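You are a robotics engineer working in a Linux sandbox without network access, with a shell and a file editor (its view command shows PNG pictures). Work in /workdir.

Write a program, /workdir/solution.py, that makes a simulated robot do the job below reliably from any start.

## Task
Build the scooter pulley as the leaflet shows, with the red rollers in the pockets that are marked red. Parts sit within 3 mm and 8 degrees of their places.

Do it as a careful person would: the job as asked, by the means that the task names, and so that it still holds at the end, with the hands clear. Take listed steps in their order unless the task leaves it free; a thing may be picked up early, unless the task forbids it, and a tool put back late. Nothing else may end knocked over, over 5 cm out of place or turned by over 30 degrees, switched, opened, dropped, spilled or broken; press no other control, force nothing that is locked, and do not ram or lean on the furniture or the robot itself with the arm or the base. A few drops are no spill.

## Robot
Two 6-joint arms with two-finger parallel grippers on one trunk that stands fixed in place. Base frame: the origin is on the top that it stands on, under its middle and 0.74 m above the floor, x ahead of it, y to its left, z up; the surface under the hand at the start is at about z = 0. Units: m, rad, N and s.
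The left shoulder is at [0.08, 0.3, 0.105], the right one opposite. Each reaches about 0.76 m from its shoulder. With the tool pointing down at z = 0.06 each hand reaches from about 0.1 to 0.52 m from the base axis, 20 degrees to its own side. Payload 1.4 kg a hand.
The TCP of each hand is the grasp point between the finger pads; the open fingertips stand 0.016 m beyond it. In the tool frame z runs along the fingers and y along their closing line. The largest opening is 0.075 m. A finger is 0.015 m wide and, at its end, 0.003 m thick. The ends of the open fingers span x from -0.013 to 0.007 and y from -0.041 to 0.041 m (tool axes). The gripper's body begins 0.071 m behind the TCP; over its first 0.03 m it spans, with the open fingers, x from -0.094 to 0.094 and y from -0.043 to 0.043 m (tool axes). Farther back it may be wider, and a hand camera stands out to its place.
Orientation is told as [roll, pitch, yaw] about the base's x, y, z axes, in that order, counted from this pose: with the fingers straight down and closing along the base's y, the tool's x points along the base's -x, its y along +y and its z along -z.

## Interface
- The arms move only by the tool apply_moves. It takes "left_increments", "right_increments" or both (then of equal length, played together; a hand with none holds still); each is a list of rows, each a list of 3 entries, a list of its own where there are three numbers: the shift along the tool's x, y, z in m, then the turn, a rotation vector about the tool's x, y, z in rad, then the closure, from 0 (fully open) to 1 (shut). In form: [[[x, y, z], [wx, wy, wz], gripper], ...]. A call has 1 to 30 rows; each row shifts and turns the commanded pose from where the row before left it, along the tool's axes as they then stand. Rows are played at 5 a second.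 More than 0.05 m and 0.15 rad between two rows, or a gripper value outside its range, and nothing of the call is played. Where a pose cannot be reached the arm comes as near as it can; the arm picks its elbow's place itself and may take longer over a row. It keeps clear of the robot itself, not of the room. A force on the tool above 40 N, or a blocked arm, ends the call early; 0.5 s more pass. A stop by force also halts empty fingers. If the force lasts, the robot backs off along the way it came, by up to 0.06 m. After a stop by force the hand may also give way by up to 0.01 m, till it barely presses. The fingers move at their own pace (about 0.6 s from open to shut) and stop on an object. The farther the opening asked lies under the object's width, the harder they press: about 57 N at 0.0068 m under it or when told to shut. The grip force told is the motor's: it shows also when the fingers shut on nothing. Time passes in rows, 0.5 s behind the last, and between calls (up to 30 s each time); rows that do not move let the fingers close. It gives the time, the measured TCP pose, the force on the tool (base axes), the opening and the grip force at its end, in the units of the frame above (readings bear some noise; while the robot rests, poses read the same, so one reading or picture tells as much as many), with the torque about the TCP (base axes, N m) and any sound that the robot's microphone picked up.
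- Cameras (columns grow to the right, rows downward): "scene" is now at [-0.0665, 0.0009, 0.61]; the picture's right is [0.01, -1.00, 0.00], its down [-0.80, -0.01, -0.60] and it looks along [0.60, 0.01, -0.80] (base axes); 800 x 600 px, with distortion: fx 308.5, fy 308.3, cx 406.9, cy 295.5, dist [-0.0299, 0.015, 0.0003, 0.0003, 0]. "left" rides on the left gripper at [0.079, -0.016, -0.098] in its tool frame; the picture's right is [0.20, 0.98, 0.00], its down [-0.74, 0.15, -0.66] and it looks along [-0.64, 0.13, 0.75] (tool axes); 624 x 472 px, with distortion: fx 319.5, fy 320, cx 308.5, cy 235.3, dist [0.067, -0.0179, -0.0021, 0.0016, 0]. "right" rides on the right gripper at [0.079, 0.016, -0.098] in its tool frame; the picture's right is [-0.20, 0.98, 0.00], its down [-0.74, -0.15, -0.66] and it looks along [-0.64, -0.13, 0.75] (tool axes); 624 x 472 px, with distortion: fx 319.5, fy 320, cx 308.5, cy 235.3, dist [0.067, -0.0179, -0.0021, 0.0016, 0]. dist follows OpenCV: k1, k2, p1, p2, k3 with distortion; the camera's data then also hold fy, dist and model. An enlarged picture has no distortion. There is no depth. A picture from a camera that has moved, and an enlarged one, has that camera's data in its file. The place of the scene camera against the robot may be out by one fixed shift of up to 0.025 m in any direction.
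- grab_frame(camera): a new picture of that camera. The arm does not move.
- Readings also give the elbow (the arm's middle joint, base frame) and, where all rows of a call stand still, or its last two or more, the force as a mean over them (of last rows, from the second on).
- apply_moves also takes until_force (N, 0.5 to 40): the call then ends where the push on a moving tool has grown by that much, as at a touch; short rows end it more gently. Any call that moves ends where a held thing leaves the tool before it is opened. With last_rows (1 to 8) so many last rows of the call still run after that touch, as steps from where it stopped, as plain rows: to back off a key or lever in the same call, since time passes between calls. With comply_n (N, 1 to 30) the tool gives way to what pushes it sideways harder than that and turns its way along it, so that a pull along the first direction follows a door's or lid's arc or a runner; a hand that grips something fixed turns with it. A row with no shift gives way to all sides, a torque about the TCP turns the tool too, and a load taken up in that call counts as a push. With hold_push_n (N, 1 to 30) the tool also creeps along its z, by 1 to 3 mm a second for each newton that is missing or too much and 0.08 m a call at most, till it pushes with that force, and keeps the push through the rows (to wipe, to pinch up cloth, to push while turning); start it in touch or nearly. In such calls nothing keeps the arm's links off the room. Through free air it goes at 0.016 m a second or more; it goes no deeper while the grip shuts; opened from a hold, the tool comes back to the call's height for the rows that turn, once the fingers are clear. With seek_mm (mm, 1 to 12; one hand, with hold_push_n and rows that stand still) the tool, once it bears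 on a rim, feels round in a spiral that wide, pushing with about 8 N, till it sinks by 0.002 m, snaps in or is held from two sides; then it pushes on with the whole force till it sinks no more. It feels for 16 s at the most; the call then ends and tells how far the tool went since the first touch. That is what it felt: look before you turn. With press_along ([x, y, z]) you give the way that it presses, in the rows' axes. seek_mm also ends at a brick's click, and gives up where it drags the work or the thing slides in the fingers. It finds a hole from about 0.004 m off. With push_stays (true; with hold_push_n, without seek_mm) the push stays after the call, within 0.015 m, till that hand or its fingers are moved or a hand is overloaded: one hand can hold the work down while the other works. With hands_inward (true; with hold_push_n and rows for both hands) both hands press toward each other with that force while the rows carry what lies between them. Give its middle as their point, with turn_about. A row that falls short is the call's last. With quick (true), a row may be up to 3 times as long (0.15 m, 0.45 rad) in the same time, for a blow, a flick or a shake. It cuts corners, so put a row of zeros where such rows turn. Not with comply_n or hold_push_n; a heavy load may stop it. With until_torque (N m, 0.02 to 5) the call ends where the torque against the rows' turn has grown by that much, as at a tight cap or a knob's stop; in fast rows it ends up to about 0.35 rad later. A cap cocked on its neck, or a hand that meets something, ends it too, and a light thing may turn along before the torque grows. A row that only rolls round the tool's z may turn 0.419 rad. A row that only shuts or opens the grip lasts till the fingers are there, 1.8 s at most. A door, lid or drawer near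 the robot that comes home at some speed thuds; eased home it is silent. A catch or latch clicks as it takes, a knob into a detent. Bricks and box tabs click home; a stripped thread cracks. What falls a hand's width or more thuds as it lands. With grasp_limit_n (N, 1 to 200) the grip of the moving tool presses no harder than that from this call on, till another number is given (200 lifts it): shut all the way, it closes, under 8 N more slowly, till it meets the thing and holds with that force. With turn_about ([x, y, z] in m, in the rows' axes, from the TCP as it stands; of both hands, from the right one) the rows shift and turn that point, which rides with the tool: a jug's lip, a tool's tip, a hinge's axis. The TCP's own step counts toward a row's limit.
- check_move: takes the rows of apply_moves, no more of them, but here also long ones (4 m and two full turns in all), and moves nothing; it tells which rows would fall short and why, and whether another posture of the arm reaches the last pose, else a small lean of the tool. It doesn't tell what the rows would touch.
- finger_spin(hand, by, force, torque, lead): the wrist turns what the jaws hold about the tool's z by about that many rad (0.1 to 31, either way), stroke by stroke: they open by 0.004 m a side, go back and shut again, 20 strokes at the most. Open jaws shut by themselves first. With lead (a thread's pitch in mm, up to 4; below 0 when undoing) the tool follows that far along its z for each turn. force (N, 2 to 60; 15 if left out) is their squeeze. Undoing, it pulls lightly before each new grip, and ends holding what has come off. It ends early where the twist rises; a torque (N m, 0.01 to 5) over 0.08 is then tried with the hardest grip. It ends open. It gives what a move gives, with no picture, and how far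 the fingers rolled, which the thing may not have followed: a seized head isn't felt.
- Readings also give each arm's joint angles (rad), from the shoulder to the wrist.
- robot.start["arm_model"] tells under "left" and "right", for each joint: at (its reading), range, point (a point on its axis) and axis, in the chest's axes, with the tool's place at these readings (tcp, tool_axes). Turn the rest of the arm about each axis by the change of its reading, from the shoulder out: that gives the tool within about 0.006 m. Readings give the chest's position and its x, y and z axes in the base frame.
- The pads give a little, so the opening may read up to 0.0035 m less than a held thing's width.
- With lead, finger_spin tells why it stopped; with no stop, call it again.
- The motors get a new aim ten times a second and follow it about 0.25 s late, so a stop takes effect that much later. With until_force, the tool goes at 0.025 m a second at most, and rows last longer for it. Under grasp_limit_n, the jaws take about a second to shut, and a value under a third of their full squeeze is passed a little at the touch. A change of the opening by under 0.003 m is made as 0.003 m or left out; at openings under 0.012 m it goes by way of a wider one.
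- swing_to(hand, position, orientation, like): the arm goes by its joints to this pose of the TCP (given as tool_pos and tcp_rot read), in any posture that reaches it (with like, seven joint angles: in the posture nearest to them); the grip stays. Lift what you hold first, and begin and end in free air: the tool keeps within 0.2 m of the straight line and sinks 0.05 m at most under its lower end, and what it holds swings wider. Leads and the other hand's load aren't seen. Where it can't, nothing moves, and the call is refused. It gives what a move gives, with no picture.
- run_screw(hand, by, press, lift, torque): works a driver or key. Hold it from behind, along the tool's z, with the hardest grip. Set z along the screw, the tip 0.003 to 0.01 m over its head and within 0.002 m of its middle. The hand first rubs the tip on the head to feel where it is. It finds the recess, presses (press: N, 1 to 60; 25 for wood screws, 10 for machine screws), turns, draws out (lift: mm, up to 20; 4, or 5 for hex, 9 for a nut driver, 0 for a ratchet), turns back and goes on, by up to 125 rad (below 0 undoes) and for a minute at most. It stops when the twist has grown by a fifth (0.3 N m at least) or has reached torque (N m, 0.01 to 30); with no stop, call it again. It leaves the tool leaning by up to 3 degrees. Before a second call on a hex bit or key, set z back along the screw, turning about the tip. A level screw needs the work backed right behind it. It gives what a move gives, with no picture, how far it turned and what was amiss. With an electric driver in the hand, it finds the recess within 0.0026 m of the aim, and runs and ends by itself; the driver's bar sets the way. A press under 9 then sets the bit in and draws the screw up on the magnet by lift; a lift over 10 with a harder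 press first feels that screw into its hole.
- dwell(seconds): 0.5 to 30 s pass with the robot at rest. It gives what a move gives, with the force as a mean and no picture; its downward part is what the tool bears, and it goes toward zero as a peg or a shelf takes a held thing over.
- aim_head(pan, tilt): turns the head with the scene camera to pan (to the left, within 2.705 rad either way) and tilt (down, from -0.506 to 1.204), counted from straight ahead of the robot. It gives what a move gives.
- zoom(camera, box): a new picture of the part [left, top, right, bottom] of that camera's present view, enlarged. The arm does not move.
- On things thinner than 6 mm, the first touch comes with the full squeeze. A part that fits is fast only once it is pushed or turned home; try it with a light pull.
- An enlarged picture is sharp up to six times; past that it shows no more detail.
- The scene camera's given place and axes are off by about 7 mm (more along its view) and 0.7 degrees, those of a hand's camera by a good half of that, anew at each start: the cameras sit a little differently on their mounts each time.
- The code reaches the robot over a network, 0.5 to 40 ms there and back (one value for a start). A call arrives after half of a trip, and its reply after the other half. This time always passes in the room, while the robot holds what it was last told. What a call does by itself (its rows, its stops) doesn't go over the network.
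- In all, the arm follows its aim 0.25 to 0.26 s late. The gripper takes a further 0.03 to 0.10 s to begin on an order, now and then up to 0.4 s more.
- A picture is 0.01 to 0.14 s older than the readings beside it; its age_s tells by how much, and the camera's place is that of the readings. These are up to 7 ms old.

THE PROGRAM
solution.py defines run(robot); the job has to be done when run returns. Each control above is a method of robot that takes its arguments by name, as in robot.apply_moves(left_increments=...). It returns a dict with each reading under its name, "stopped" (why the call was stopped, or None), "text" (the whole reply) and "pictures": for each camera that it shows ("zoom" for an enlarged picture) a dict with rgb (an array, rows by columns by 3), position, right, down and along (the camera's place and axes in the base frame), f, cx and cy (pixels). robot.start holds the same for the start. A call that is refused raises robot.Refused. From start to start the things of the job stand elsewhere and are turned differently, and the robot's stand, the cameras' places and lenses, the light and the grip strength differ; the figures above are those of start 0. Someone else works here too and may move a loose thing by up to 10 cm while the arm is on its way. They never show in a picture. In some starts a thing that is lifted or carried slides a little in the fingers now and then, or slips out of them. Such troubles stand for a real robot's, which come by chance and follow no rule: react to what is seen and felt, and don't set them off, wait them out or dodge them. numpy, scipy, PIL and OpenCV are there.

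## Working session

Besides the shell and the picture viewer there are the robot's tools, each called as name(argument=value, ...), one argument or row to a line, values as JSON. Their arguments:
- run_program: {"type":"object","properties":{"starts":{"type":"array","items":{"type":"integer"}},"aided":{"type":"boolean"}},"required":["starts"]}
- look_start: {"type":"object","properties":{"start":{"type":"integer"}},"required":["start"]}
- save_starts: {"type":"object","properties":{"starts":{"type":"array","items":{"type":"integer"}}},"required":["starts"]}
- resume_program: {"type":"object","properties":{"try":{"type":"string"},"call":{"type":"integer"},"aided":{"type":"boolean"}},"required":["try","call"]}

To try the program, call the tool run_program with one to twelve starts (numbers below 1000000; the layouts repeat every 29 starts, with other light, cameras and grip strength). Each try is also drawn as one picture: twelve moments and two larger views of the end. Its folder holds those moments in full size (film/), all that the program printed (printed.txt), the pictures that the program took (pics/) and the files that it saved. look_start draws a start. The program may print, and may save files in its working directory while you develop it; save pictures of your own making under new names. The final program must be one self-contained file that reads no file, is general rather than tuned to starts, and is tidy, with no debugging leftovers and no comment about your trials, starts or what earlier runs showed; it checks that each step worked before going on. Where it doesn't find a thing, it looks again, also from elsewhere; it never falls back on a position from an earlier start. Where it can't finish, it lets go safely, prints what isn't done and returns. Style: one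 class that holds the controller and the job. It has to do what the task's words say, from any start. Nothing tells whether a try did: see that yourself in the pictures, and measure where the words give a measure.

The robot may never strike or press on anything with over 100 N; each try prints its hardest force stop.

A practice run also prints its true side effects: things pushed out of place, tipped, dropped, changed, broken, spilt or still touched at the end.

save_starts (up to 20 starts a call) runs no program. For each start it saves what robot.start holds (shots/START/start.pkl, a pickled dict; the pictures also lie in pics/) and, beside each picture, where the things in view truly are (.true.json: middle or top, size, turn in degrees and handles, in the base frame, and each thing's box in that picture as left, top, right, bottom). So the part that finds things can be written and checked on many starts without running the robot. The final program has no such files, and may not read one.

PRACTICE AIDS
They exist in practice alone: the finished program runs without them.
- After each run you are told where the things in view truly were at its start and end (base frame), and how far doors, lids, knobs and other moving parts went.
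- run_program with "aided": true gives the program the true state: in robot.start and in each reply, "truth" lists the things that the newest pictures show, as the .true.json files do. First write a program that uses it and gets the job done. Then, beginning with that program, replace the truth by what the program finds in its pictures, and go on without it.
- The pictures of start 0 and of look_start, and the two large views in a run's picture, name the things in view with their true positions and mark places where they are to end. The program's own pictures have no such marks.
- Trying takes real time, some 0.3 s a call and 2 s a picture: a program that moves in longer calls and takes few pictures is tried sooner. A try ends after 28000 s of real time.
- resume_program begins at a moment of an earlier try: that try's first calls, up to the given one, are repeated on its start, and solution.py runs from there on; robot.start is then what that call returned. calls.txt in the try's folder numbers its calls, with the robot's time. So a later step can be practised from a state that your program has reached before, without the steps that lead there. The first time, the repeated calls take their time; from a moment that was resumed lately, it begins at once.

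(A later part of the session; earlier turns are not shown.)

```bash
cd /workdir && wc -l src/*.py
```

```text
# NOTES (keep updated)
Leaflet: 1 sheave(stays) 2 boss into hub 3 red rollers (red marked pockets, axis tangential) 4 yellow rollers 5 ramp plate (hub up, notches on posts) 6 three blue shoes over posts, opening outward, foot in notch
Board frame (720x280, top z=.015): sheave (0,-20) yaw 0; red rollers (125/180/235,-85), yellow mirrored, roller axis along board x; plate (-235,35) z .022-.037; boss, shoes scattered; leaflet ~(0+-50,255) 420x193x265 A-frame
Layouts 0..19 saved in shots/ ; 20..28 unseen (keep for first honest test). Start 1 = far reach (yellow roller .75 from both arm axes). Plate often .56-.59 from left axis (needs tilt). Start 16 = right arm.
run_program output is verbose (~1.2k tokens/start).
Dev layout: src/NN_*.py are pieces concatenated into solution.py; dev/lib.py (draw, shape_fit), dev/base.py (Dev class for experiments), dev/mont.py (montage)
Arm (canonical a1..a6): axis at (.06,+-.3), shoulder +.02, z=.105; upper (0,0,.264); fore (.245,0,.06); W=j5+(0,0,-.074); TCP=W+(-.044,0,-.1663). q_read=[s*a1,a2,0,a3+pi/2,a4+pi/2,pi/2+-a5,+-a6]; a4<=-.035 limits vertical reach (r<=.505 at z=.03, .435 at z=.12)
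A row out of reach ENDS the call (key 'left hand out of reach, ...' in reply, stopped=None) and rebases the command. Stiction ~+-2mm (up to 9mm z at far reach). joint readings/tcp_rot rounded to 0.1deg; apply_moves gives no pictures.
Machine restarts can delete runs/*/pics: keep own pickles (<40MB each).
    22 src/00_header.py
    80 src/10_geometry.py
    96 src/15_arm.py
    66 src/20_shapes.py
   107 src/25_parts.py
   209 src/30_vision.py
   249 src/40_finding.py
   205 src/50_room.py
   211 src/55_grasps.py
   601 src/60_class.py
   414 src/70_job.py
  2260 total
```

```bash
cd /workdir && cat src/70_job.py
```

```text
    # ------------------------------------------------------------ picking

    def sight(self, arm, part):
        """Looks at a lying part with the hand's camera and corrects its pose."""
        kind = part.kind
        view = self.screened(self.hand_look(arm, ball_round(part.T[:3, 3], kind.size + 0.016)))
        guesses = [pose(rz(yaw) @ part.T[:3, :3], part.T[:3, 3] + rise * UP) for rise in (0, 0.006) for yaw in (0, -0.15, 0.15)]
        fit = favourite([rate(view, kind, *best_fit(view, kind.shape, [T], 0.014, height=0.003)) for T in guesses], 1.03)
        fit = favourite([fit, self.identify(view, kind, project(view, fit.seen[:3, 3]))])
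        if fit.quality < kind.enough:
            self.forget(part)
            raise RuntimeError(f"the {kind.name} is no longer where it was seen")
        part.T = fit.T

    def forget(self, part):
        self.lying = [other for other in self.lying if other is not part]
        self.lost_at = part.T[:3, 3]

    def approach(self, plan):
        """Hovers over the part and looks, till the plan that follows from the picture suits the hand's pose."""
        arm, part = plan.arm, plan.part
        for _ in range(4):
            self.set_gap(arm, plan.width + max(FIT.spare, plan.manner.spare))
            expected = part.T @ plan.grasp @ plan.lead
            self.travel(arm, lifted(arm.name, angles_for(arm, expected)[0], HOVER))
            self.sight(arm, part)
            plan = self.plan([arm], [part])
            if (np.abs(between(expected, part.T @ plan.grasp @ plan.lead)) < np.repeat([0.012, 0.3], 3)).all():
                return plan
        raise RuntimeError(f"the pose of the {part.kind.name} is unclear")

    def reach_for(self, plan):
        """Brings the open fingers round the part. A stretched arm has play, so it looks once more from just above."""
        arm, part = plan.arm, plan.part
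        goal, middle = part.T @ plan.grasp, part.T[:3, 3]
        if plan.manner is STRETCH:
            self.land(arm, raised(arm.name, angles_for(arm, goal)[0], 0.012), 0.003)
            self.sight(arm, part)
            goal = shifted(goal, (part.T[:3, 3] - middle).clip(-0.006, 0.006))
            plan.grasp = inv(part.T) @ goal
        self.set_gap(arm, plan.width + plan.manner.spare)
        self.land(arm, angles_for(arm, goal @ plan.lead)[0])
        if plan.manner.press:
            self.move(arm, [(angles_for(arm, shifted(goal, -plan.manner.press * shallower(goal)))[0], 0.004, None)])

    def pick(self, plan):
        plan = self.approach(plan)
        arm, part, kind = plan.arm, plan.part, plan.part.kind
        self.reach_for(plan)
        self.grip(arm, 0)
        self.forget(part)
        turn, narrowest = plan.grasp[:3, :3].T, plan.width
        if plan.manner.low:
            turn = squared_up(kind, turn)
        if plan.manner is FREE:
            usual = grasps_of(kind)[0]
            turn, narrowest = usual[len(usual) // 2, :3, :3].T, min(width for _, width in kind.spans) / 1000
        taken = pose(turn, (inv(self.tool(arm)) @ part.T)[:3, 3] * [1, 0, 1])
        arm.held = Record(kind=kind, T=taken, taken=taken, width=self.gap(arm) + 0.001, source=part.T, plan=plan,
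                          fits=plan.manner is FIT)
        if not max(narrowest - 0.004, 0.001) < self.gap(arm) < plan.width + 0.0005:
            self.let_go(arm)
            raise RuntimeError(f"the fingers did not get the {kind.name}")

    def holds(self, arm):
        return self.gap(arm) > min(0.009, arm.held.plan.width - 0.002)

    def check_grip(self, arm):
        held = arm.held
        if not self.holds(arm):
            raise RuntimeError(f"the fingers have lost the {held.kind.name}")
        if held.fits and abs(self.gap(arm) - held.width) > 0.003:
            held.fits = False
            raise RuntimeError(f"the {held.kind.name} has turned in the fingers")

    def fetch(self, kind):
        """Picks up a part of this kind; gives the arm that holds it."""
        if self.missing(kind):
            self.search(kind)
        parts = self.at_hand(kind)
        try:
            arm = self.plan(self.arms, parts).arm
        except RuntimeError:
            middle = parts[0].T[:3, 3]
            if far_off(middle) and on_board(self.board, middle) and not self.board_drawn:
                self.draw_board()
                return self.fetch(kind)
            arm = self.visit(middle)
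            if arm:
                self.sight(arm, parts[0])
            arm = self.plan(self.arms, parts).arm
        self.engage(arm)
        self.pick(self.plan([arm], parts))
        return arm

    def draw_board(self):
        """Pulls the board lengthwise a little toward the robot, by a block of the sheave's fixture, and maps it anew."""
        poses, gap = board_grasps(self.board), 0.034
        pull = -np.sign(self.board[0, 0]) * BOARD_PULL * self.board[:3, 0]
        costs = np.array([sum(self.pose_costs(arm, T, gap, ((0, 0), (HOVER, 2))) for T in (poses, shifted(poses, pull)))
                          + NEW_ARM_COST * (not arm.calibrated) for arm in self.arms])
        if costs.min() == np.inf:
            raise RuntimeError("a part is out of reach, and the board can't be drawn nearer")
        j, k = np.unravel_index(np.argmin(costs), costs.shape)
        arm, T = self.arms[j], poses[k]
        self.engage(arm)
        pull *= np.clip((apply(self.board, BOARD.lines)[..., 0].min() - arm.errors[18] - 0.11) / BOARD_PULL, 0, 1)
        self.set_gap(arm, gap)
        self.travel(arm, lifted(arm.name, angles_for(arm, T)[0], HOVER))
        self.land(arm, angles_for(arm, T)[0])
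        self.grip(arm, 0)
        try:
            if self.gap(arm) < 0.01:
                raise RuntimeError("the fingers did not get the board's block")
            self.board_drawn = True
            self.move(arm, [(angles_for(arm, shifted(T, pull))[0], 0.003, None)])
        finally:
            self.relax(arm)
            self.grip(arm, gap)
            self.follow_board(pull)

    def at_hand(self, kind):
        """The parts of a kind to choose from; those that lie on the pulley have to go first."""
        parts = [part for part in self.lying if part.kind is kind]
        return [part for part in parts if self.on_sheave(part.T[:3, 3])] or parts

    def engage(self, arm):
        if self.working is self.other(arm):
            self.park(self.working)
        self.working = arm
        if not arm.calibrated:
            self.calibrate(arm)

    # ------------------------------------------------------------ measuring at the sheave

    def see_load(self, arm, view):
        """Measures the held part, which may have slid or turned in the plane between the fingers.

        A shoe is a little nearer than it looks, as its edges are rounded.
        """
        held, flat = arm.held, pose(rx(np.pi / 2))
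        view = Record(**{**vars(view), "camera": flat @ arm.eye})
        T, spreads = flat @ held.taken, dict(shift=0.0015, height=0.0004, tilt=0.012, yaw=0.04)
        guesses = [pose(rz(turn) @ T[:3, :3], T[:3, 3]) for turn in np.arange(-0.45, 0.46, 0.075)]
        fits = [fit_in_room(view, held.kind.shape, T, level_prior(T, **spreads))]
        fits += best_fit(view, held.kind.shape, [T] if held.kind.rests is ROLLER_RESTS else guesses, 0.009, **spreads)
        kept, slid = fits[0], favourite([rate(view, held.kind, fit) for fit in fits])
        if slid is not kept and slid.quality > held.kind.enough:
            held.taken, kept = inv(flat) @ slid.T, slid
        nearer = 0.0015 * (held.kind is SHOE) * unit(arm.eye[:3, 3] * [1, 0, 1])
        held.T = shifted(inv(flat) @ kept.T, nearer)
        return kept

    def see_sheave(self, view, covers=()):
        """Corrects the poses of the sheave and of the plate on it; the parts built in and the covers hide some of them."""
        whole = joined(self.sheave_shape, *self.solids([*self.built, *covers]))
        level = levelled(self.sheave, BOARD_TOP)
        fit, = best_fit(view, whole, [level], 0.007, tilt=0.01, yaw=0.05)
        if fit.share < 0.55:
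            fit = max(fit, best_slide(view, whole, level, 0.02), key=lambda f: f.share)
        if fit.share < 0.4:
            raise RuntimeError("the sheave is no longer where it was seen")
        self.sheave, plate = fit.T, self.plate()
        others = [part for part in self.built if part is not plate]
        view.screens = np.r_[view.screens, apply(fit.seen, joined(self.sheave_shape, *self.solids(others)).faces)]
        if plate:
            covered = joined(PLATE.shape, *[moved(inv(plate.T), solid) for solid in self.solids(covers)])
            guesses = [self.sheave @ levelled(plate.T, PLATE_HEIGHT) @ pose(rz(yaw)) for yaw in (0, -0.035, 0.035)]
            fits = [fit_in_room(view, covered, T, level_prior(T, 0.002, 0.0003, 0.01, 0.03), 0.0008) for T in guesses]
            best = favourite([rate(view, PLATE, fit) for fit in fits], 1.02)
            plate.T = inv(self.sheave) @ best.T
            view.screens = np.r_[view.screens, apply(best.seen, PLATE.shape.faces)]
        return fit

    def look_in_hand(self, arm):
        """Measures the held part and the sheave in one picture."""
        self.check_grip(arm)
        held = arm.held
        load = ball_round(apply(self.tool(arm), held.T[:3, 3]), held.kind.size + 0.005)
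        view = self.hand_look(arm, np.r_[apply(self.sheave, arc(0.054, 0.024, count=12)), load])
        seen = self.see_load(arm, self.screened(view)).seen
        view.screens = np.r_[view.screens, apply(seen, held.kind.shape.faces)]
        self.see_sheave(view)

    def inspect(self, arm, place, lost=False):
        """The pose, in the sheave's frame, of the part that was let go or lost at this seat."""
        kind = place.kind
        view = self.hand_look(arm, apply(self.sheave, np.r_[arc(0.056, 0.02, count=12), arc(0.053, 0.048, count=12)]))
        self.see_sheave(view, [Record(kind=kind, T=place.home)])
        home = self.sheave @ place.home
        spreads = dict(shift=place.play[0], height=place.play[1], tilt=0.003 if kind is BOSS else 0.03, yaw=0.05)
        guesses = [shifted(home, height * UP) for height in np.arange(0, place.entry - place.home[2, 3] + 0.002, 0.002)]
        fits = [fit_in_room(view, kind.shape, home, level_prior(home, **spreads))]
        fit = favourite([rate(view, kind, fit) for fit in fits + best_fit(view, kind.shape, guesses, 0.005, **spreads)])
        if fit.quality - FLATTERY * (lost and not kind.colour) < 0.9 * kind.enough:
            raise RuntimeError(f"the {kind.name} is not at its seat")
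        return inv(self.sheave) @ fit.T

    # ------------------------------------------------------------ placing

    def choose_seat(self, arm):
        """The seat for the held part, and the part's pose over it in the sheave's frame."""
        kind = arm.held.kind
        seats = self.seats_for(kind)
        cost = self.place_costs(arm, kind, seats, inv(arm.held.T)[None], arm.held.width)[0]
        cost += self.detour(arm, self.place_poses(kind, seats, inv(arm.held.T)[None], lambda s: s.entry))[0] * (100 if self.on_posts(arm) else 0.3)
        j, k = np.unravel_index(np.argmin(cost), cost.shape)
        return (seats[j], seats[j].T @ kind.alike[k]) if arm.held.fits and cost[j, k] < np.inf else (None, None)

    def on_posts(self, arm):
        """Whether the hand holds the plate down between the posts."""
        x, y, z = self.carried_pose(arm)[:3, 3]
        return arm.held.kind is PLATE and np.hypot(x, y) < 0.008 and z < 0.04

    def over(self, arm, place, target, at):
        """The angles that hold the part at a point given in the seat's axes."""
        T = self.sheave @ shifted(target, place.axes[:3, :3] @ at)
        angles, room = angles_for(arm, T @ inv(arm.held.T))
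        if room < 0:
            raise RuntimeError(f"the {arm.held.kind.name} can't be brought to its seat as it is held")
        return angles

    def carried_pose(self, arm):
        """The held part's pose in the sheave's frame."""
        return inv(self.sheave) @ self.tool(arm) @ arm.held.T

    def lower(self, arm, place, target):
        """Sinks the part into its seat, with a few newtons at most; whether it went in."""
        if place.kind is SHOE:
            return self.slide_down(arm, place, target)
        for beyond in (0, 0.003, 0.006):
            self.move(arm, [(self.over(arm, place, target, (place.release - beyond) * UP), 0.005, None)])
            self.look_in_hand(arm)
            if self.carried_pose(arm)[2, 3] < place.caught:
                return True
        return False

    def slide_down(self, arm, place, target):
        """Sinks a shoe with its back leaning on the post.

        It also leans toward the plate's notch, more so each time that its foot comes to bear on the plate:
        that turns the post to the notch. A plate that lies too far out is drawn back with the foot.
        """
        def go(*points):
            self.move(arm, [(self.over(arm, place, target, at), 0.004, None) for at in points])

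        go(0.0465 * UP)
        notch = notch_offset(self.plate().T, place)[1]
        side = notch + np.clip(0.8 * notch, -0.001, 0.001)
        for attempt in range(6):
            lean = 0.006 + 0.0004 * attempt
            go([lean, side, 0.0435])
            for beyond in (0.001, 0.004, 0.007):
                go([lean, side, place.release - beyond])
                self.look_in_hand(arm)
                _, aside, height = off_seat(place, target, self.carried_pose(arm))[:3]
                outward, notch, risen = notch_offset(self.plate().T, place)
                caught = height - min(risen, 0) < place.caught
                if caught or height > 0.047:
                    return caught
                if self.plate().T[:3, 2] @ place.axes[:3, 0] > 0.018:
                    break
            back = [0.0005 if outward > 0.0005 else lean, side]
            side += (1 + attempt / 4) * np.clip(1.2 * (notch - aside), -0.0009, 0.0009)
            go([*back, 0.037 - beyond], [*back, 0.0435], [0.002, side, 0.0435])
        return False

    def insert(self, arm, place, target):
        """Lines the held part up just over its seat till the picture agrees, and sinks it in; whether that worked."""
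        plate, entry, pushes = place.kind is PLATE, place.entry * UP, 0
        if not self.on_posts(arm):
            self.carry(arm, raised(arm.name, self.over(arm, place, target, entry), 0.027 if plate else 0.014))
        self.look_in_hand(arm)
        if plate and not self.on_posts(arm):
            self.land(arm, raised(arm.name, self.over(arm, place, target, entry), 0.019), hop=0.008)
        for attempt in range(14):
            self.land(arm, self.over(arm, place, target, entry), 0.0004 + 0.7 * place.slack[1], 0.007 if plate else 0.013)
            self.look_in_hand(arm)
            miss = off_seat(place, target, shifted(self.carried_pose(arm), -entry))
            if (np.abs(miss) < place.slack * (1 + attempt / 10)).all():
                if plate or self.lower(arm, place, target):
                    return True
                pushes += 1
            if pushes == (2 if place.kind is SHOE else 5):
                break
        return self.on_posts(arm)

    def let_go(self, arm):
        """Opens the fingers a little and draws the hand back."""
        plan, arm.held = arm.held.plan, None
        self.relax(arm)
        self.grip(arm, self.gap(arm) + plan.manner.parting)
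        if plan.manner is SCOOP:
            self.move(arm, [(angles_for(arm, self.tool(arm) @ plan.lead)[0], 0.008, None)])
        self.move(arm, [(raised(arm.name, self.angles(arm), HOVER), 0.012, None)])

    def confirm(self, arm, place, lost=False):
        """Counts the part as built in where it sits in its seat; else it is to be picked up again."""
        self.grip(arm, 0.07)
        part = Record(kind=place.kind, T=self.inspect(arm, place, lost), seat=place)
        self.open_seats = [s for s in self.open_seats if s is not place]
        self.built.append(part)
        if not seated(place, part.T):
            self.reopen(part)
        plate = self.plate()
        if part is plate and not all(notch_fits(plate.T, s) for s in self.seats_for(SHOE)):
            self.reopen(plate)

    def reopen(self, part):
        self.built = [other for other in self.built if other is not part]
        self.open_seats.append(part.seat)
        self.lying.append(Record(kind=part.kind, T=self.sheave @ part.T))

    def set_down(self, arm):
        """Puts the held part on the board."""
        held, T = arm.held, self.release_pose(arm)
        self.carry(arm, raised(arm.name, angles_for(arm, T @ inv(held.T))[0], 0.012))
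        self.check_grip(arm)
        goal = T @ inv(held.T)
        self.see_load(arm, self.hand_look(arm, ball_round(apply(self.tool(arm), held.T[:3, 3]), held.kind.size + 0.015)))
        goal = shifted(goal, (T - goal @ held.T)[:3, 3] - 0.001 * UP)
        self.move(arm, [(angles_for(arm, goal)[0], 0.006, None)])
        middle = np.r_[apply(self.tool(arm), held.T[:3, 3])[:2], T[2, 3]]
        self.lying.append(Record(kind=held.kind, T=pose(settling(held.kind, T[None, :3, :3])[0][0], middle)))
        self.let_go(arm)

    # ------------------------------------------------------------ the job

    def advance(self):
        """Fits the next part. One that doesn't go in is set down; if it is a shoe, the plate is lined up anew."""
        kind = next(kind for kind in KINDS if self.seats_for(kind))
        arm = next((arm for arm in self.arms if arm.held), None) or self.fetch(kind)
        place, target = self.choose_seat(arm)
        if place is None:
            self.set_down(arm)
        elif self.insert(arm, place, target):
            self.let_go(arm)
            self.confirm(arm, place)
        else:
            print(f"Setback: the {place.kind.name} does not go into its seat")
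            self.set_down(arm)
            if place.kind is SHOE:
                self.reopen(self.plate())

    def review(self):
        """Looks the finished pulley over; a shoe that has ridden up is to be fitted again."""
        arm = self.visit(apply(self.sheave, 0.02 * UP))
        if not arm:
            raise RuntimeError("no hand's camera gets to see the pulley")
        for part in [part for part in self.built if part.kind is SHOE]:
            part.T = self.inspect(arm, part.seat)
            if not seated(part.seat, part.T):
                self.reopen(part)

    def recover(self):
        """Takes stock after a setback. A part that was lost over a seat may have fallen into it."""
        for arm in self.arms:
            if arm.held and not self.holds(arm):
                seats, at = self.seats_for(arm.held.kind), self.carried_pose(arm)[:3, 3]
                self.lost_at = apply(self.sheave, np.minimum(at, [1, 1, 0.036]))
                self.let_go(arm)
                for place in seats:
                    if np.linalg.norm(at[:2] - place.T[:2, 3]) < 0.01:
                        self.confirm(arm, place, lost=True)
        if not any(arm.held for arm in self.arms):
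            self.survey()

    def assemble(self):
        """Fits part after part; gives up after some tries in a row that bring no headway."""
        trouble, most, tries = None, 0, 0
        while self.open_seats or trouble:
            if tries == 7:
                raise RuntimeError(trouble or "a part does not stay in its seat")
            try:
                if trouble:
                    self.recover()
                trouble = None
                if self.open_seats:
                    self.advance()
                if not self.open_seats:
                    self.review()
            except self.setbacks as setback:
                trouble = setback
                print("Setback:", setback)
            most, tries = (len(self.built), 0) if len(self.built) > most else (most, tries + 1)

    def withdraw(self):
        """Sets down what is still held, and folds the arms."""
        for _ in range(3):
            try:
                for arm in self.arms:
                    if arm.held and self.holds(arm):
                        self.set_down(arm)
                self.park_both()
                return
            except self.setbacks as setback:
                print("Setback:", setback)

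    def build(self):
        try:
            self.find_work()
            self.survey()
            self.outset = self.overview()
            self.assemble()
            print("The pulley is built.")
        except self.setbacks as trouble:
            print("Stopped:", trouble)
            left = [place.kind for place in self.open_seats] if self.built else KINDS
            print("Not done:", ", ".join(kind.name for kind in left) or "the last check")
        self.withdraw()


def run(robot):
    PulleyBuilder(robot).build()
```

```bash
cd /workdir && sed -n 1,330p src/60_class.py
```

```text
# ---------------------------------------------------------------- the controller and the job

class PulleyBuilder:
    def __init__(self, robot):
        self.robot = robot
        self.setbacks = (RuntimeError, robot.Refused)
        self.state = robot.start
        self.scene = view_of(robot.start["pictures"]["scene"])
        self.arms = [self.new_arm(name) for name in SIDE]
        self.random = np.random.default_rng(0)
        self.sheave = self.board = self.leaflet = self.outset = self.working = self.lost_at = None
        self.sheave_shape = sheave_shape()
        self.board_drawn = False
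        self.open_seats = []
        self.built = []
        self.lying = []

    def new_arm(self, name):
        view, tool = view_of(self.state["pictures"][name]), told_pose(self.state, name)
        return Record(name=name, view=view, eye=inv(tool) @ view.told, command=tool, closure=0.0, held=None,
                      errors=np.zeros(len(ERROR_SPREADS)), calibrated=False, adrift=False,
                      bias=np.zeros(6), lag=np.array([0.0045, 0.013, 0.007, 0.0055, 0.007, 0.005]))

    # ------------------------------------------------------------ moving

    def angles(self, arm):
        return told_angles(self.state, arm.name)

    def tool(self, arm):
        return tool_at(arm, self.angles(arm))

    def gap(self, arm):
        return self.state[arm.name + "_finger_gap"]

    def other(self, arm):
        return self.arms[arm is self.arms[0]]

    def play(self, arm, aims):
        """Commands rows of joint angles."""
        aims = np.clip(aims, LOWEST + 0.006, HIGHEST - 0.006)
        for first in range(0, len(aims), 30):
            rows = []
            for T in forward(arm.name, aims[first:first + 30]):
                step, arm.command = between(arm.command, T), T
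                rows.append([step[:3].tolist(), step[3:].tolist(), arm.closure])
            self.state = self.robot.apply_moves(**{arm.name + "_increments": rows})
            if self.state["stopped"] or "out of reach" in self.state["text"]:
                arm.command, arm.bias, arm.adrift = forward(arm.name, self.angles(arm)), np.zeros(6), True
                raise RuntimeError(f"a move ended early: {self.state['stopped'] or 'out of reach'}")

    def settle(self, arm):
        """Rows add up small errors; a swing on the spot ties the robot's command to the one kept here."""
        angles = np.clip(self.angles(arm), LOWEST + 0.01, HIGHEST - 0.01)
        T = forward(arm.name, angles)
        turn = Rotation.from_matrix(T[:3, :3] @ TOOL[:3, :3].T).as_euler("xyz")
        try:
            self.state = self.robot.swing_to(hand=arm.name, position=T[:3, 3].tolist(), orientation=turn.tolist(),
                                             like=as_told(angles, arm.name))
        except self.robot.Refused:
            if not arm.adrift:
                return
        arm.command, arm.bias, arm.adrift = T, np.zeros(6), False

    def aim(self, arm):
        return inverse(arm.name, arm.command)[0]

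    def move(self, arm, legs, learn=0.0):
        """Moves through legs of (angles, stride, via). Each joint is aimed past its goal by what friction holds back.

        learn is the share of the miss at the end that is made up for in the moves to come.
        """
        at, aims = self.angles(arm), []
        for goal, stride, via in legs:
            way = goal - (at if via is None else curve(at, via, goal, np.array([[0.8]]))[0])
            heading = np.sign(way) * (np.abs(way) > arm.lag / 3)
            aims += aims[-1:]
            aims += list(paced(arm.name, aims[-1] if aims else self.aim(arm), goal + arm.bias + arm.lag * heading, stride, via))
            at = goal
        self.play(arm, aims)
        arm.bias += learn * np.clip(at - self.angles(arm), -0.03, 0.03)

    def relax(self, arm):
        """Takes the strain off the arm, so that the hand stays put when the fingers open."""
        self.move(arm, [(self.angles(arm), 0.01, None)])

    def set_gap(self, arm, gap):
        arm.closure = float(np.clip(1 - gap / 0.075, 0, 1))

    def grip(self, arm, gap):
        self.set_gap(arm, gap)
        self.play(arm, [self.aim(arm)] * 2)

    def pillars(self, without):
        things = [part_pillars(part.kind, part.T) for part in self.lying if part is not without]
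        things += [part_pillars(part.kind, self.sheave @ part.T) - [0, 0, 0, 0.005 * (part.kind.rests is ROLLER_RESTS)]
                   for part in self.built]
        return np.concatenate(things + [carried(self.sheave, SHEAVE_PILLARS), carried(self.board, BOARD_PILLARS)])

    def bumps(self):
        return np.r_[self.pillars(None), carried(self.board, HOLDERS)]

    def clearance(self, arm, angles, gap, without=None, load=None):
        """How far the arm stays from everything but the part named; load: balls that the hand carries.

        The other arm doesn't count while it is the one at work: it is parked before this one moves.
        """
        links, hand = arm_balls(arm, angles, gap)
        if load is not None:
            hand = np.concatenate([hand, carried(tool_at(arm, angles), load)], -2)
        whole, other = np.concatenate([links, hand], -2), self.other(arm)
        foot = pose(None, arm.errors[18:])
        stands = carried(foot, [[0, 0, 0.05, 0.055], [0.06, 0.3, 0.13, 0.055], [0.06, -0.3, 0.13, 0.055]])
        ground = BOARD_TOP * (self.board is None or on_board(self.board, hand[..., :3], hand[..., 3:] + 0.002))
        apart = [(hand[..., 2] - hand[..., 3] - ground).min(-1),
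                 off_pillars(hand, stands),
                 off_pillars(whole, carried(foot, [[-0.01, 0, 0.7, 0.05]])),
                 off_balls(hand, links[..., :8, :])]
        if other is not self.working:
            apart += [off_balls(whole, np.concatenate(arm_balls(other, self.angles(other), self.gap(other)))) - 0.02]
        if self.leaflet is not None:
            apart += [off_pillars(hand, self.pillars(without)), off_leaflet(whole, self.leaflet)]
        return np.min(apart, 0)

    def at_cruise(self, arm, angles):
        """The angles as far up toward the cruising height as the arm goes freely."""
        climb = CRUISE - tool_at(arm, angles)[2, 3]
        options = np.array([lifted(arm.name, angles, share * max(climb, 0), tilt)
                            for share in (1, 0.6, 0.3, 0) for tilt in (2, 0, 4)])
        free = np.minimum(self.clearance(arm, options, self.gap(arm)), 0.01)
        return options[np.argmax(free - (inverse(arm.name, forward(arm.name, options))[1] < 0.015))]

    def way_between(self, arm, start, end):
        """Angles to pass through, so that the arm keeps clear and the hand stays near the straight line."""
        gap = max(self.gap(arm), 0.075 * (1 - arm.closure))
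        load = arm.held and load_balls(arm.held.kind, arm.held.T)
        shares = np.linspace(0, 1, 21)[:, None]
        ends = forward(arm.name, np.array([start, end]))[:, :3, 3]
        straight = ends[0] + shares * (ends[1] - ends[0])
        via, spread = (start + end) / 2, 0.05 + 0.2 * min(np.abs(end - start).max(), 1.5)
        for attempt in range(12):
            vias = via + spread * 0.8 ** attempt * np.r_[np.zeros((1, 6)), self.random.normal(size=(30, 6))]
            angles = curve(start, vias, end, shares)
            T = forward(arm.name, angles)
            free = self.clearance(arm, angles, gap, load=load)
            outside = np.maximum(LOWEST + 0.02 - angles, angles - HIGHEST + 0.02).max(-1)
            outside = np.maximum(outside, 0.02 - inverse(arm.name, T)[1]).clip(0)
            stray = np.linalg.norm(T[..., :3, 3] - straight, axis=-1).max(-1)
            cost = (3000 * (0.025 - free).clip(0) ** 2 + 30 * outside).sum(-1) + 4 * stray
            cost += 0.3 * np.linalg.norm(vias - (start + end) / 2, axis=-1)
            best = np.argmin(cost)
            via = vias[best]
            clear = free[best].min() > min(0.012, free[best, [0, -1]].min() - 0.002) and not outside[best, 1:-1].any()
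            if clear and (attempt > 2 or stray[best] < 0.02):
                return via
        if free[best].min() < min(0.002, free[best, 0] - 0.001):
            raise RuntimeError("there is no clear way for the arm")
        return via

    def rise(self, arm):
        self.move(arm, [(self.at_cruise(arm, self.angles(arm)), 0.02, None)])
        self.settle(arm)

    def travel(self, arm, goal):
        """Up, across and down to the goal's angles."""
        if arm.adrift:
            self.rise(arm)
        start, end = self.at_cruise(arm, self.angles(arm)), self.at_cruise(arm, goal)
        via = self.way_between(arm, start, end)
        self.move(arm, [(start, 0.02, None), (end, 0.03 if arm.held else 0.045, via)])
        self.settle(arm)
        if np.abs(goal - end).max() > 1e-4:
            self.move(arm, [(goal, 0.012, None)])

    def skim(self, arm, route, goal):
        """Angles that take the held part along a route as low as the arm clears everything; None where it can't."""
        load, balls = arm.held.T[:3, 3], load_balls(arm.held.kind, arm.held.T)
        lengths = np.linalg.norm(np.diff(route, axis=0), axis=1)
        count = int(lengths.sum() / 0.008) + 10
        route, run = resampled(route, lengths, count), np.linspace(0, lengths.sum(), count)
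        postures = self.angles(arm) + np.r_[[[0]], eased(count - 1)] * (goal - self.angles(arm))
        heights = np.arange(0.02, 0.15, 0.004)
        angles, room = bearing_load(arm, postures, load, np.stack([np.insert(route, 2, height, 1) for height in heights]))
        free = np.array([self.clearance(arm, level, self.gap(arm), load=balls) for level in angles]) > SKIM
        free &= off_pillars(carried(tool_at(arm, angles), balls), carried(self.board, HOLDERS)) > SKIM / 3
        lowest = heights[np.argmax(free, 0)]
        apart = (np.abs(run - run[:, None]) - 0.008).clip(0)
        angles, room = bearing_load(arm, postures, load, np.c_[route, (lowest - 1.5 * apart).max(1)])
        if room.min() > 0.005 and self.clearance(arm, angles, self.gap(arm), load=balls).min() > SKIM / 2:
            return angles
        return None

    def carry(self, arm, goal):
        """Brings the held part to the goal's angles slowly and low, so that little happens if it slips out."""
        if arm.adrift:
            self.settle(arm)
        ends = np.array([(tool_at(arm, angles) @ arm.held.T)[:2, 3] for angles in (self.angles(arm), goal)])
        for route in open_route(self.board, self.bumps(), *ends, arm.held.kind.size), ends:
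            way = self.skim(arm, route, goal)
            if way is not None:
                self.follow(arm, np.r_[[self.angles(arm)], way, [goal]])
                self.settle(arm)
                return
        self.travel(arm, goal)

    def follow(self, arm, way):
        """Moves along a line of angles at a slow and even pace."""
        T = forward(arm.name, way)
        rows = np.maximum(np.linalg.norm(np.diff(T[:, :3, 3], axis=0), axis=1) / 0.009, turn_between(T[1:], T[:-1]) / 0.09)
        way = resampled(way, rows, int(rows.sum()) + 3)
        self.play(arm, (way + arm.bias + arm.lag * np.tanh(np.gradient(way, axis=0) / 0.002))[1:])

    def land(self, arm, goal, near=0.0012, hop=0.013):
        """Comes down on the goal's angles from a little above, till the readings agree."""
        for _ in range(4):
            self.move(arm, [(run_up(arm.name, goal, hop), 0.01, None), (goal, 0.006, None)], learn=0.4)
            miss = (self.tool(arm) - tool_at(arm, goal))[:3, 3]
            if np.linalg.norm(miss * [1, 1, 0.4]) < near:
                break

    def park(self, arm):
        """Folds the arm where it neither hides the board from the scene camera nor is near it."""
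        now = self.angles(arm)
        options = np.array([[turn, shoulder, elbow, -shoulder - elbow - 0.35, 0, 0] for turn in np.arange(-2, 2.1, 0.2)
                            for shoulder, elbow in ((-0.6, 0.6), (-0.3, 0.5), (-0.05, 0.45))])
        cost = 0.02 * np.abs(options - now).sum(1) + 100 * (0.04 - self.clearance(arm, options, self.gap(arm))).clip(0)
        if self.board is not None:
            balls = np.concatenate(arm_balls(arm, options, self.gap(arm)), -2)
            spots = board_spots(self.board, 0.03)
            cost += 10 * in_shade(self.scene.camera[:3, 3], spots, balls).mean(1)
            cost -= 2 * np.linalg.norm(balls[..., None, :2] - spots[:, :2], axis=-1).min(-1).mean(-1) - options[:, 1]
        goal = options[np.argmin(cost)]
        if np.abs(goal - now).max() > 0.1:
            self.travel(arm, goal)
        if arm is self.working:
            self.working = None

    def park_both(self):
        for arm in sorted(self.arms, key=lambda arm: arm is not self.working):
            self.park(arm)

    # ------------------------------------------------------------ looking

    def zoom(self, camera, wide, points):
        """An enlarged picture that holds the points (camera's axes)."""
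        pixels = np.clip(project(wide, points), 0, wide.size)
        low, high = pixels.min(0), pixels.max(0)
        half = wide.size / 2 * np.clip(((high - low) / wide.size).max(), 1 / 6, 0.9)
        middle = np.clip((low + high) / 2, half, wide.size - half)
        box = [int(edge) for edge in np.r_[middle - half, middle + half]]
        return view_of(self.robot.zoom(camera=camera, box=box)["pictures"]["zoom"])

    def scene_look(self, points):
        view = self.zoom("scene", self.scene, apply(inv(self.scene.camera), points))
        view.camera = self.scene.camera
        return view

    def overview(self):
        """The scene camera's whole picture, with the balls of the arms that stand in it."""
        view = view_of(self.robot.grab_frame(camera="scene")["pictures"]["scene"])
        view.camera, view.arms = self.scene.camera, self.both_arms()
        return view

    def both_arms(self):
        return np.concatenate([balls for arm in self.arms for balls in arm_balls(arm, self.angles(arm), self.gap(arm))])

    def hand_look(self, arm, points):
        camera = self.tool(arm) @ arm.eye
        view = self.zoom(arm.name, arm.view, apply(inv(camera), points))
        view.camera, view.screens = camera, apply(inv(arm.eye), fingers_shape(self.gap(arm)).faces)
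        return view

    def find_sheave(self):
        """Finds the sheave, its marks, the board and the leaflet with the scene camera."""
        for place in grey_discs(self.scene, BOARD_TOP + 0.02, 5):
            view = self.scene_look(ball_round(place, 0.07))
            guesses = [pose(rz(yaw), place - 0.02 * UP) for yaw in np.radians(range(0, 120, 5))]
            fits = best_fit(view, self.sheave_shape, guesses, 0.02, keep=4, height=0.03, shift=0.03, tilt=0.02)
            fit = max(fits, key=lambda f: f.share)
            marked = marked_pockets(view, fit.seen)
            if fit.share < 0.45 or len(marked) != RED.count:
                continue
            drop = (BOARD_TOP - fit.T[2, 3]) * UP
            self.scene.camera = shifted(self.scene.camera, drop)
            self.sheave = pose(rz(yaw_of(fit.T)), fit.T[:3, 3] + drop)
            self.sheave_shape, self.open_seats = sheave_shape(marked), seats_of(marked)
            self.board = levelled(find_board(self.scene, self.sheave).T, BOARD_TOP)
            self.leaflet = levelled(find_leaflet(self.scene, self.board).T, 0)
            return True
        return False

    def find_work(self):
        """Looks for the sheave as things stand, then with the arms folded, then with the head turned."""
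        pan, tilt = self.state["head pan, tilt"]
        turns = [0, 0.4, -0.4]
        while not self.find_sheave():
            if not turns:
                raise RuntimeError("no sheave with three red marks is to be seen")
            self.park_both()
            self.state = self.robot.aim_head(pan=pan + turns.pop(0), tilt=tilt)
            self.scene = view_of(self.robot.grab_frame(camera="scene")["pictures"]["scene"])

    def follow_board(self, pull):
        """Finds the sheave, the board and the parts again, after they went along with any share of a pull."""
        self.park_both()
        halfway = shifted(levelled(self.sheave, BOARD_TOP), pull / 2)
        view = self.scene_look(ball_round(apply(halfway, 0.02 * UP), 0.09))
        fits = best_fit(view, self.pulley(), [halfway @ pose(rz(yaw)) for yaw in (0, -0.05, 0.05)], 0.028)
        before, self.sheave = self.board, levelled(max(fits, key=lambda fit: fit.share).T, BOARD_TOP)
        self.outset = self.overview()
        self.board = levelled(find_board(self.outset, self.sheave).T, BOARD_TOP)
        for part in self.lying:
            part.T = self.board @ inv(before) @ part.T
        self.survey()

    def missing(self, kind):
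        return sum(s.kind is kind for s in self.open_seats) - sum(part.kind is kind for part in self.lying)

    def known(self, view, kind, pixel):
        """Whether a line of sight leads to something that is on the map already."""
        things = [(self.sheave @ part.T, part.kind) for part in self.built if part.kind is kind]
        things += [(part.T, part.kind) for part in self.lying]
        balls = [np.r_[T[:3, 3], 0.7 * max(other.size, kind.size)] for T, other in things]
        if kind is RED:
            balls += [np.r_[mark, 0.006] for mark in apply(self.sheave, arc(0.05, 0.023, count=6))]
        if kind.colour is None:
            balls.append(np.r_[apply(self.sheave, 0.02 * UP), 0.052])
        balls = carried(inv(view.camera), np.reshape(balls, (-1, 4)))
        return (np.linalg.norm(np.cross(balls[:, :3], unit(rays(view, pixel))), axis=1) < balls[:, 3]).any()

    def levels_under(self, view, kind, pixel):
```

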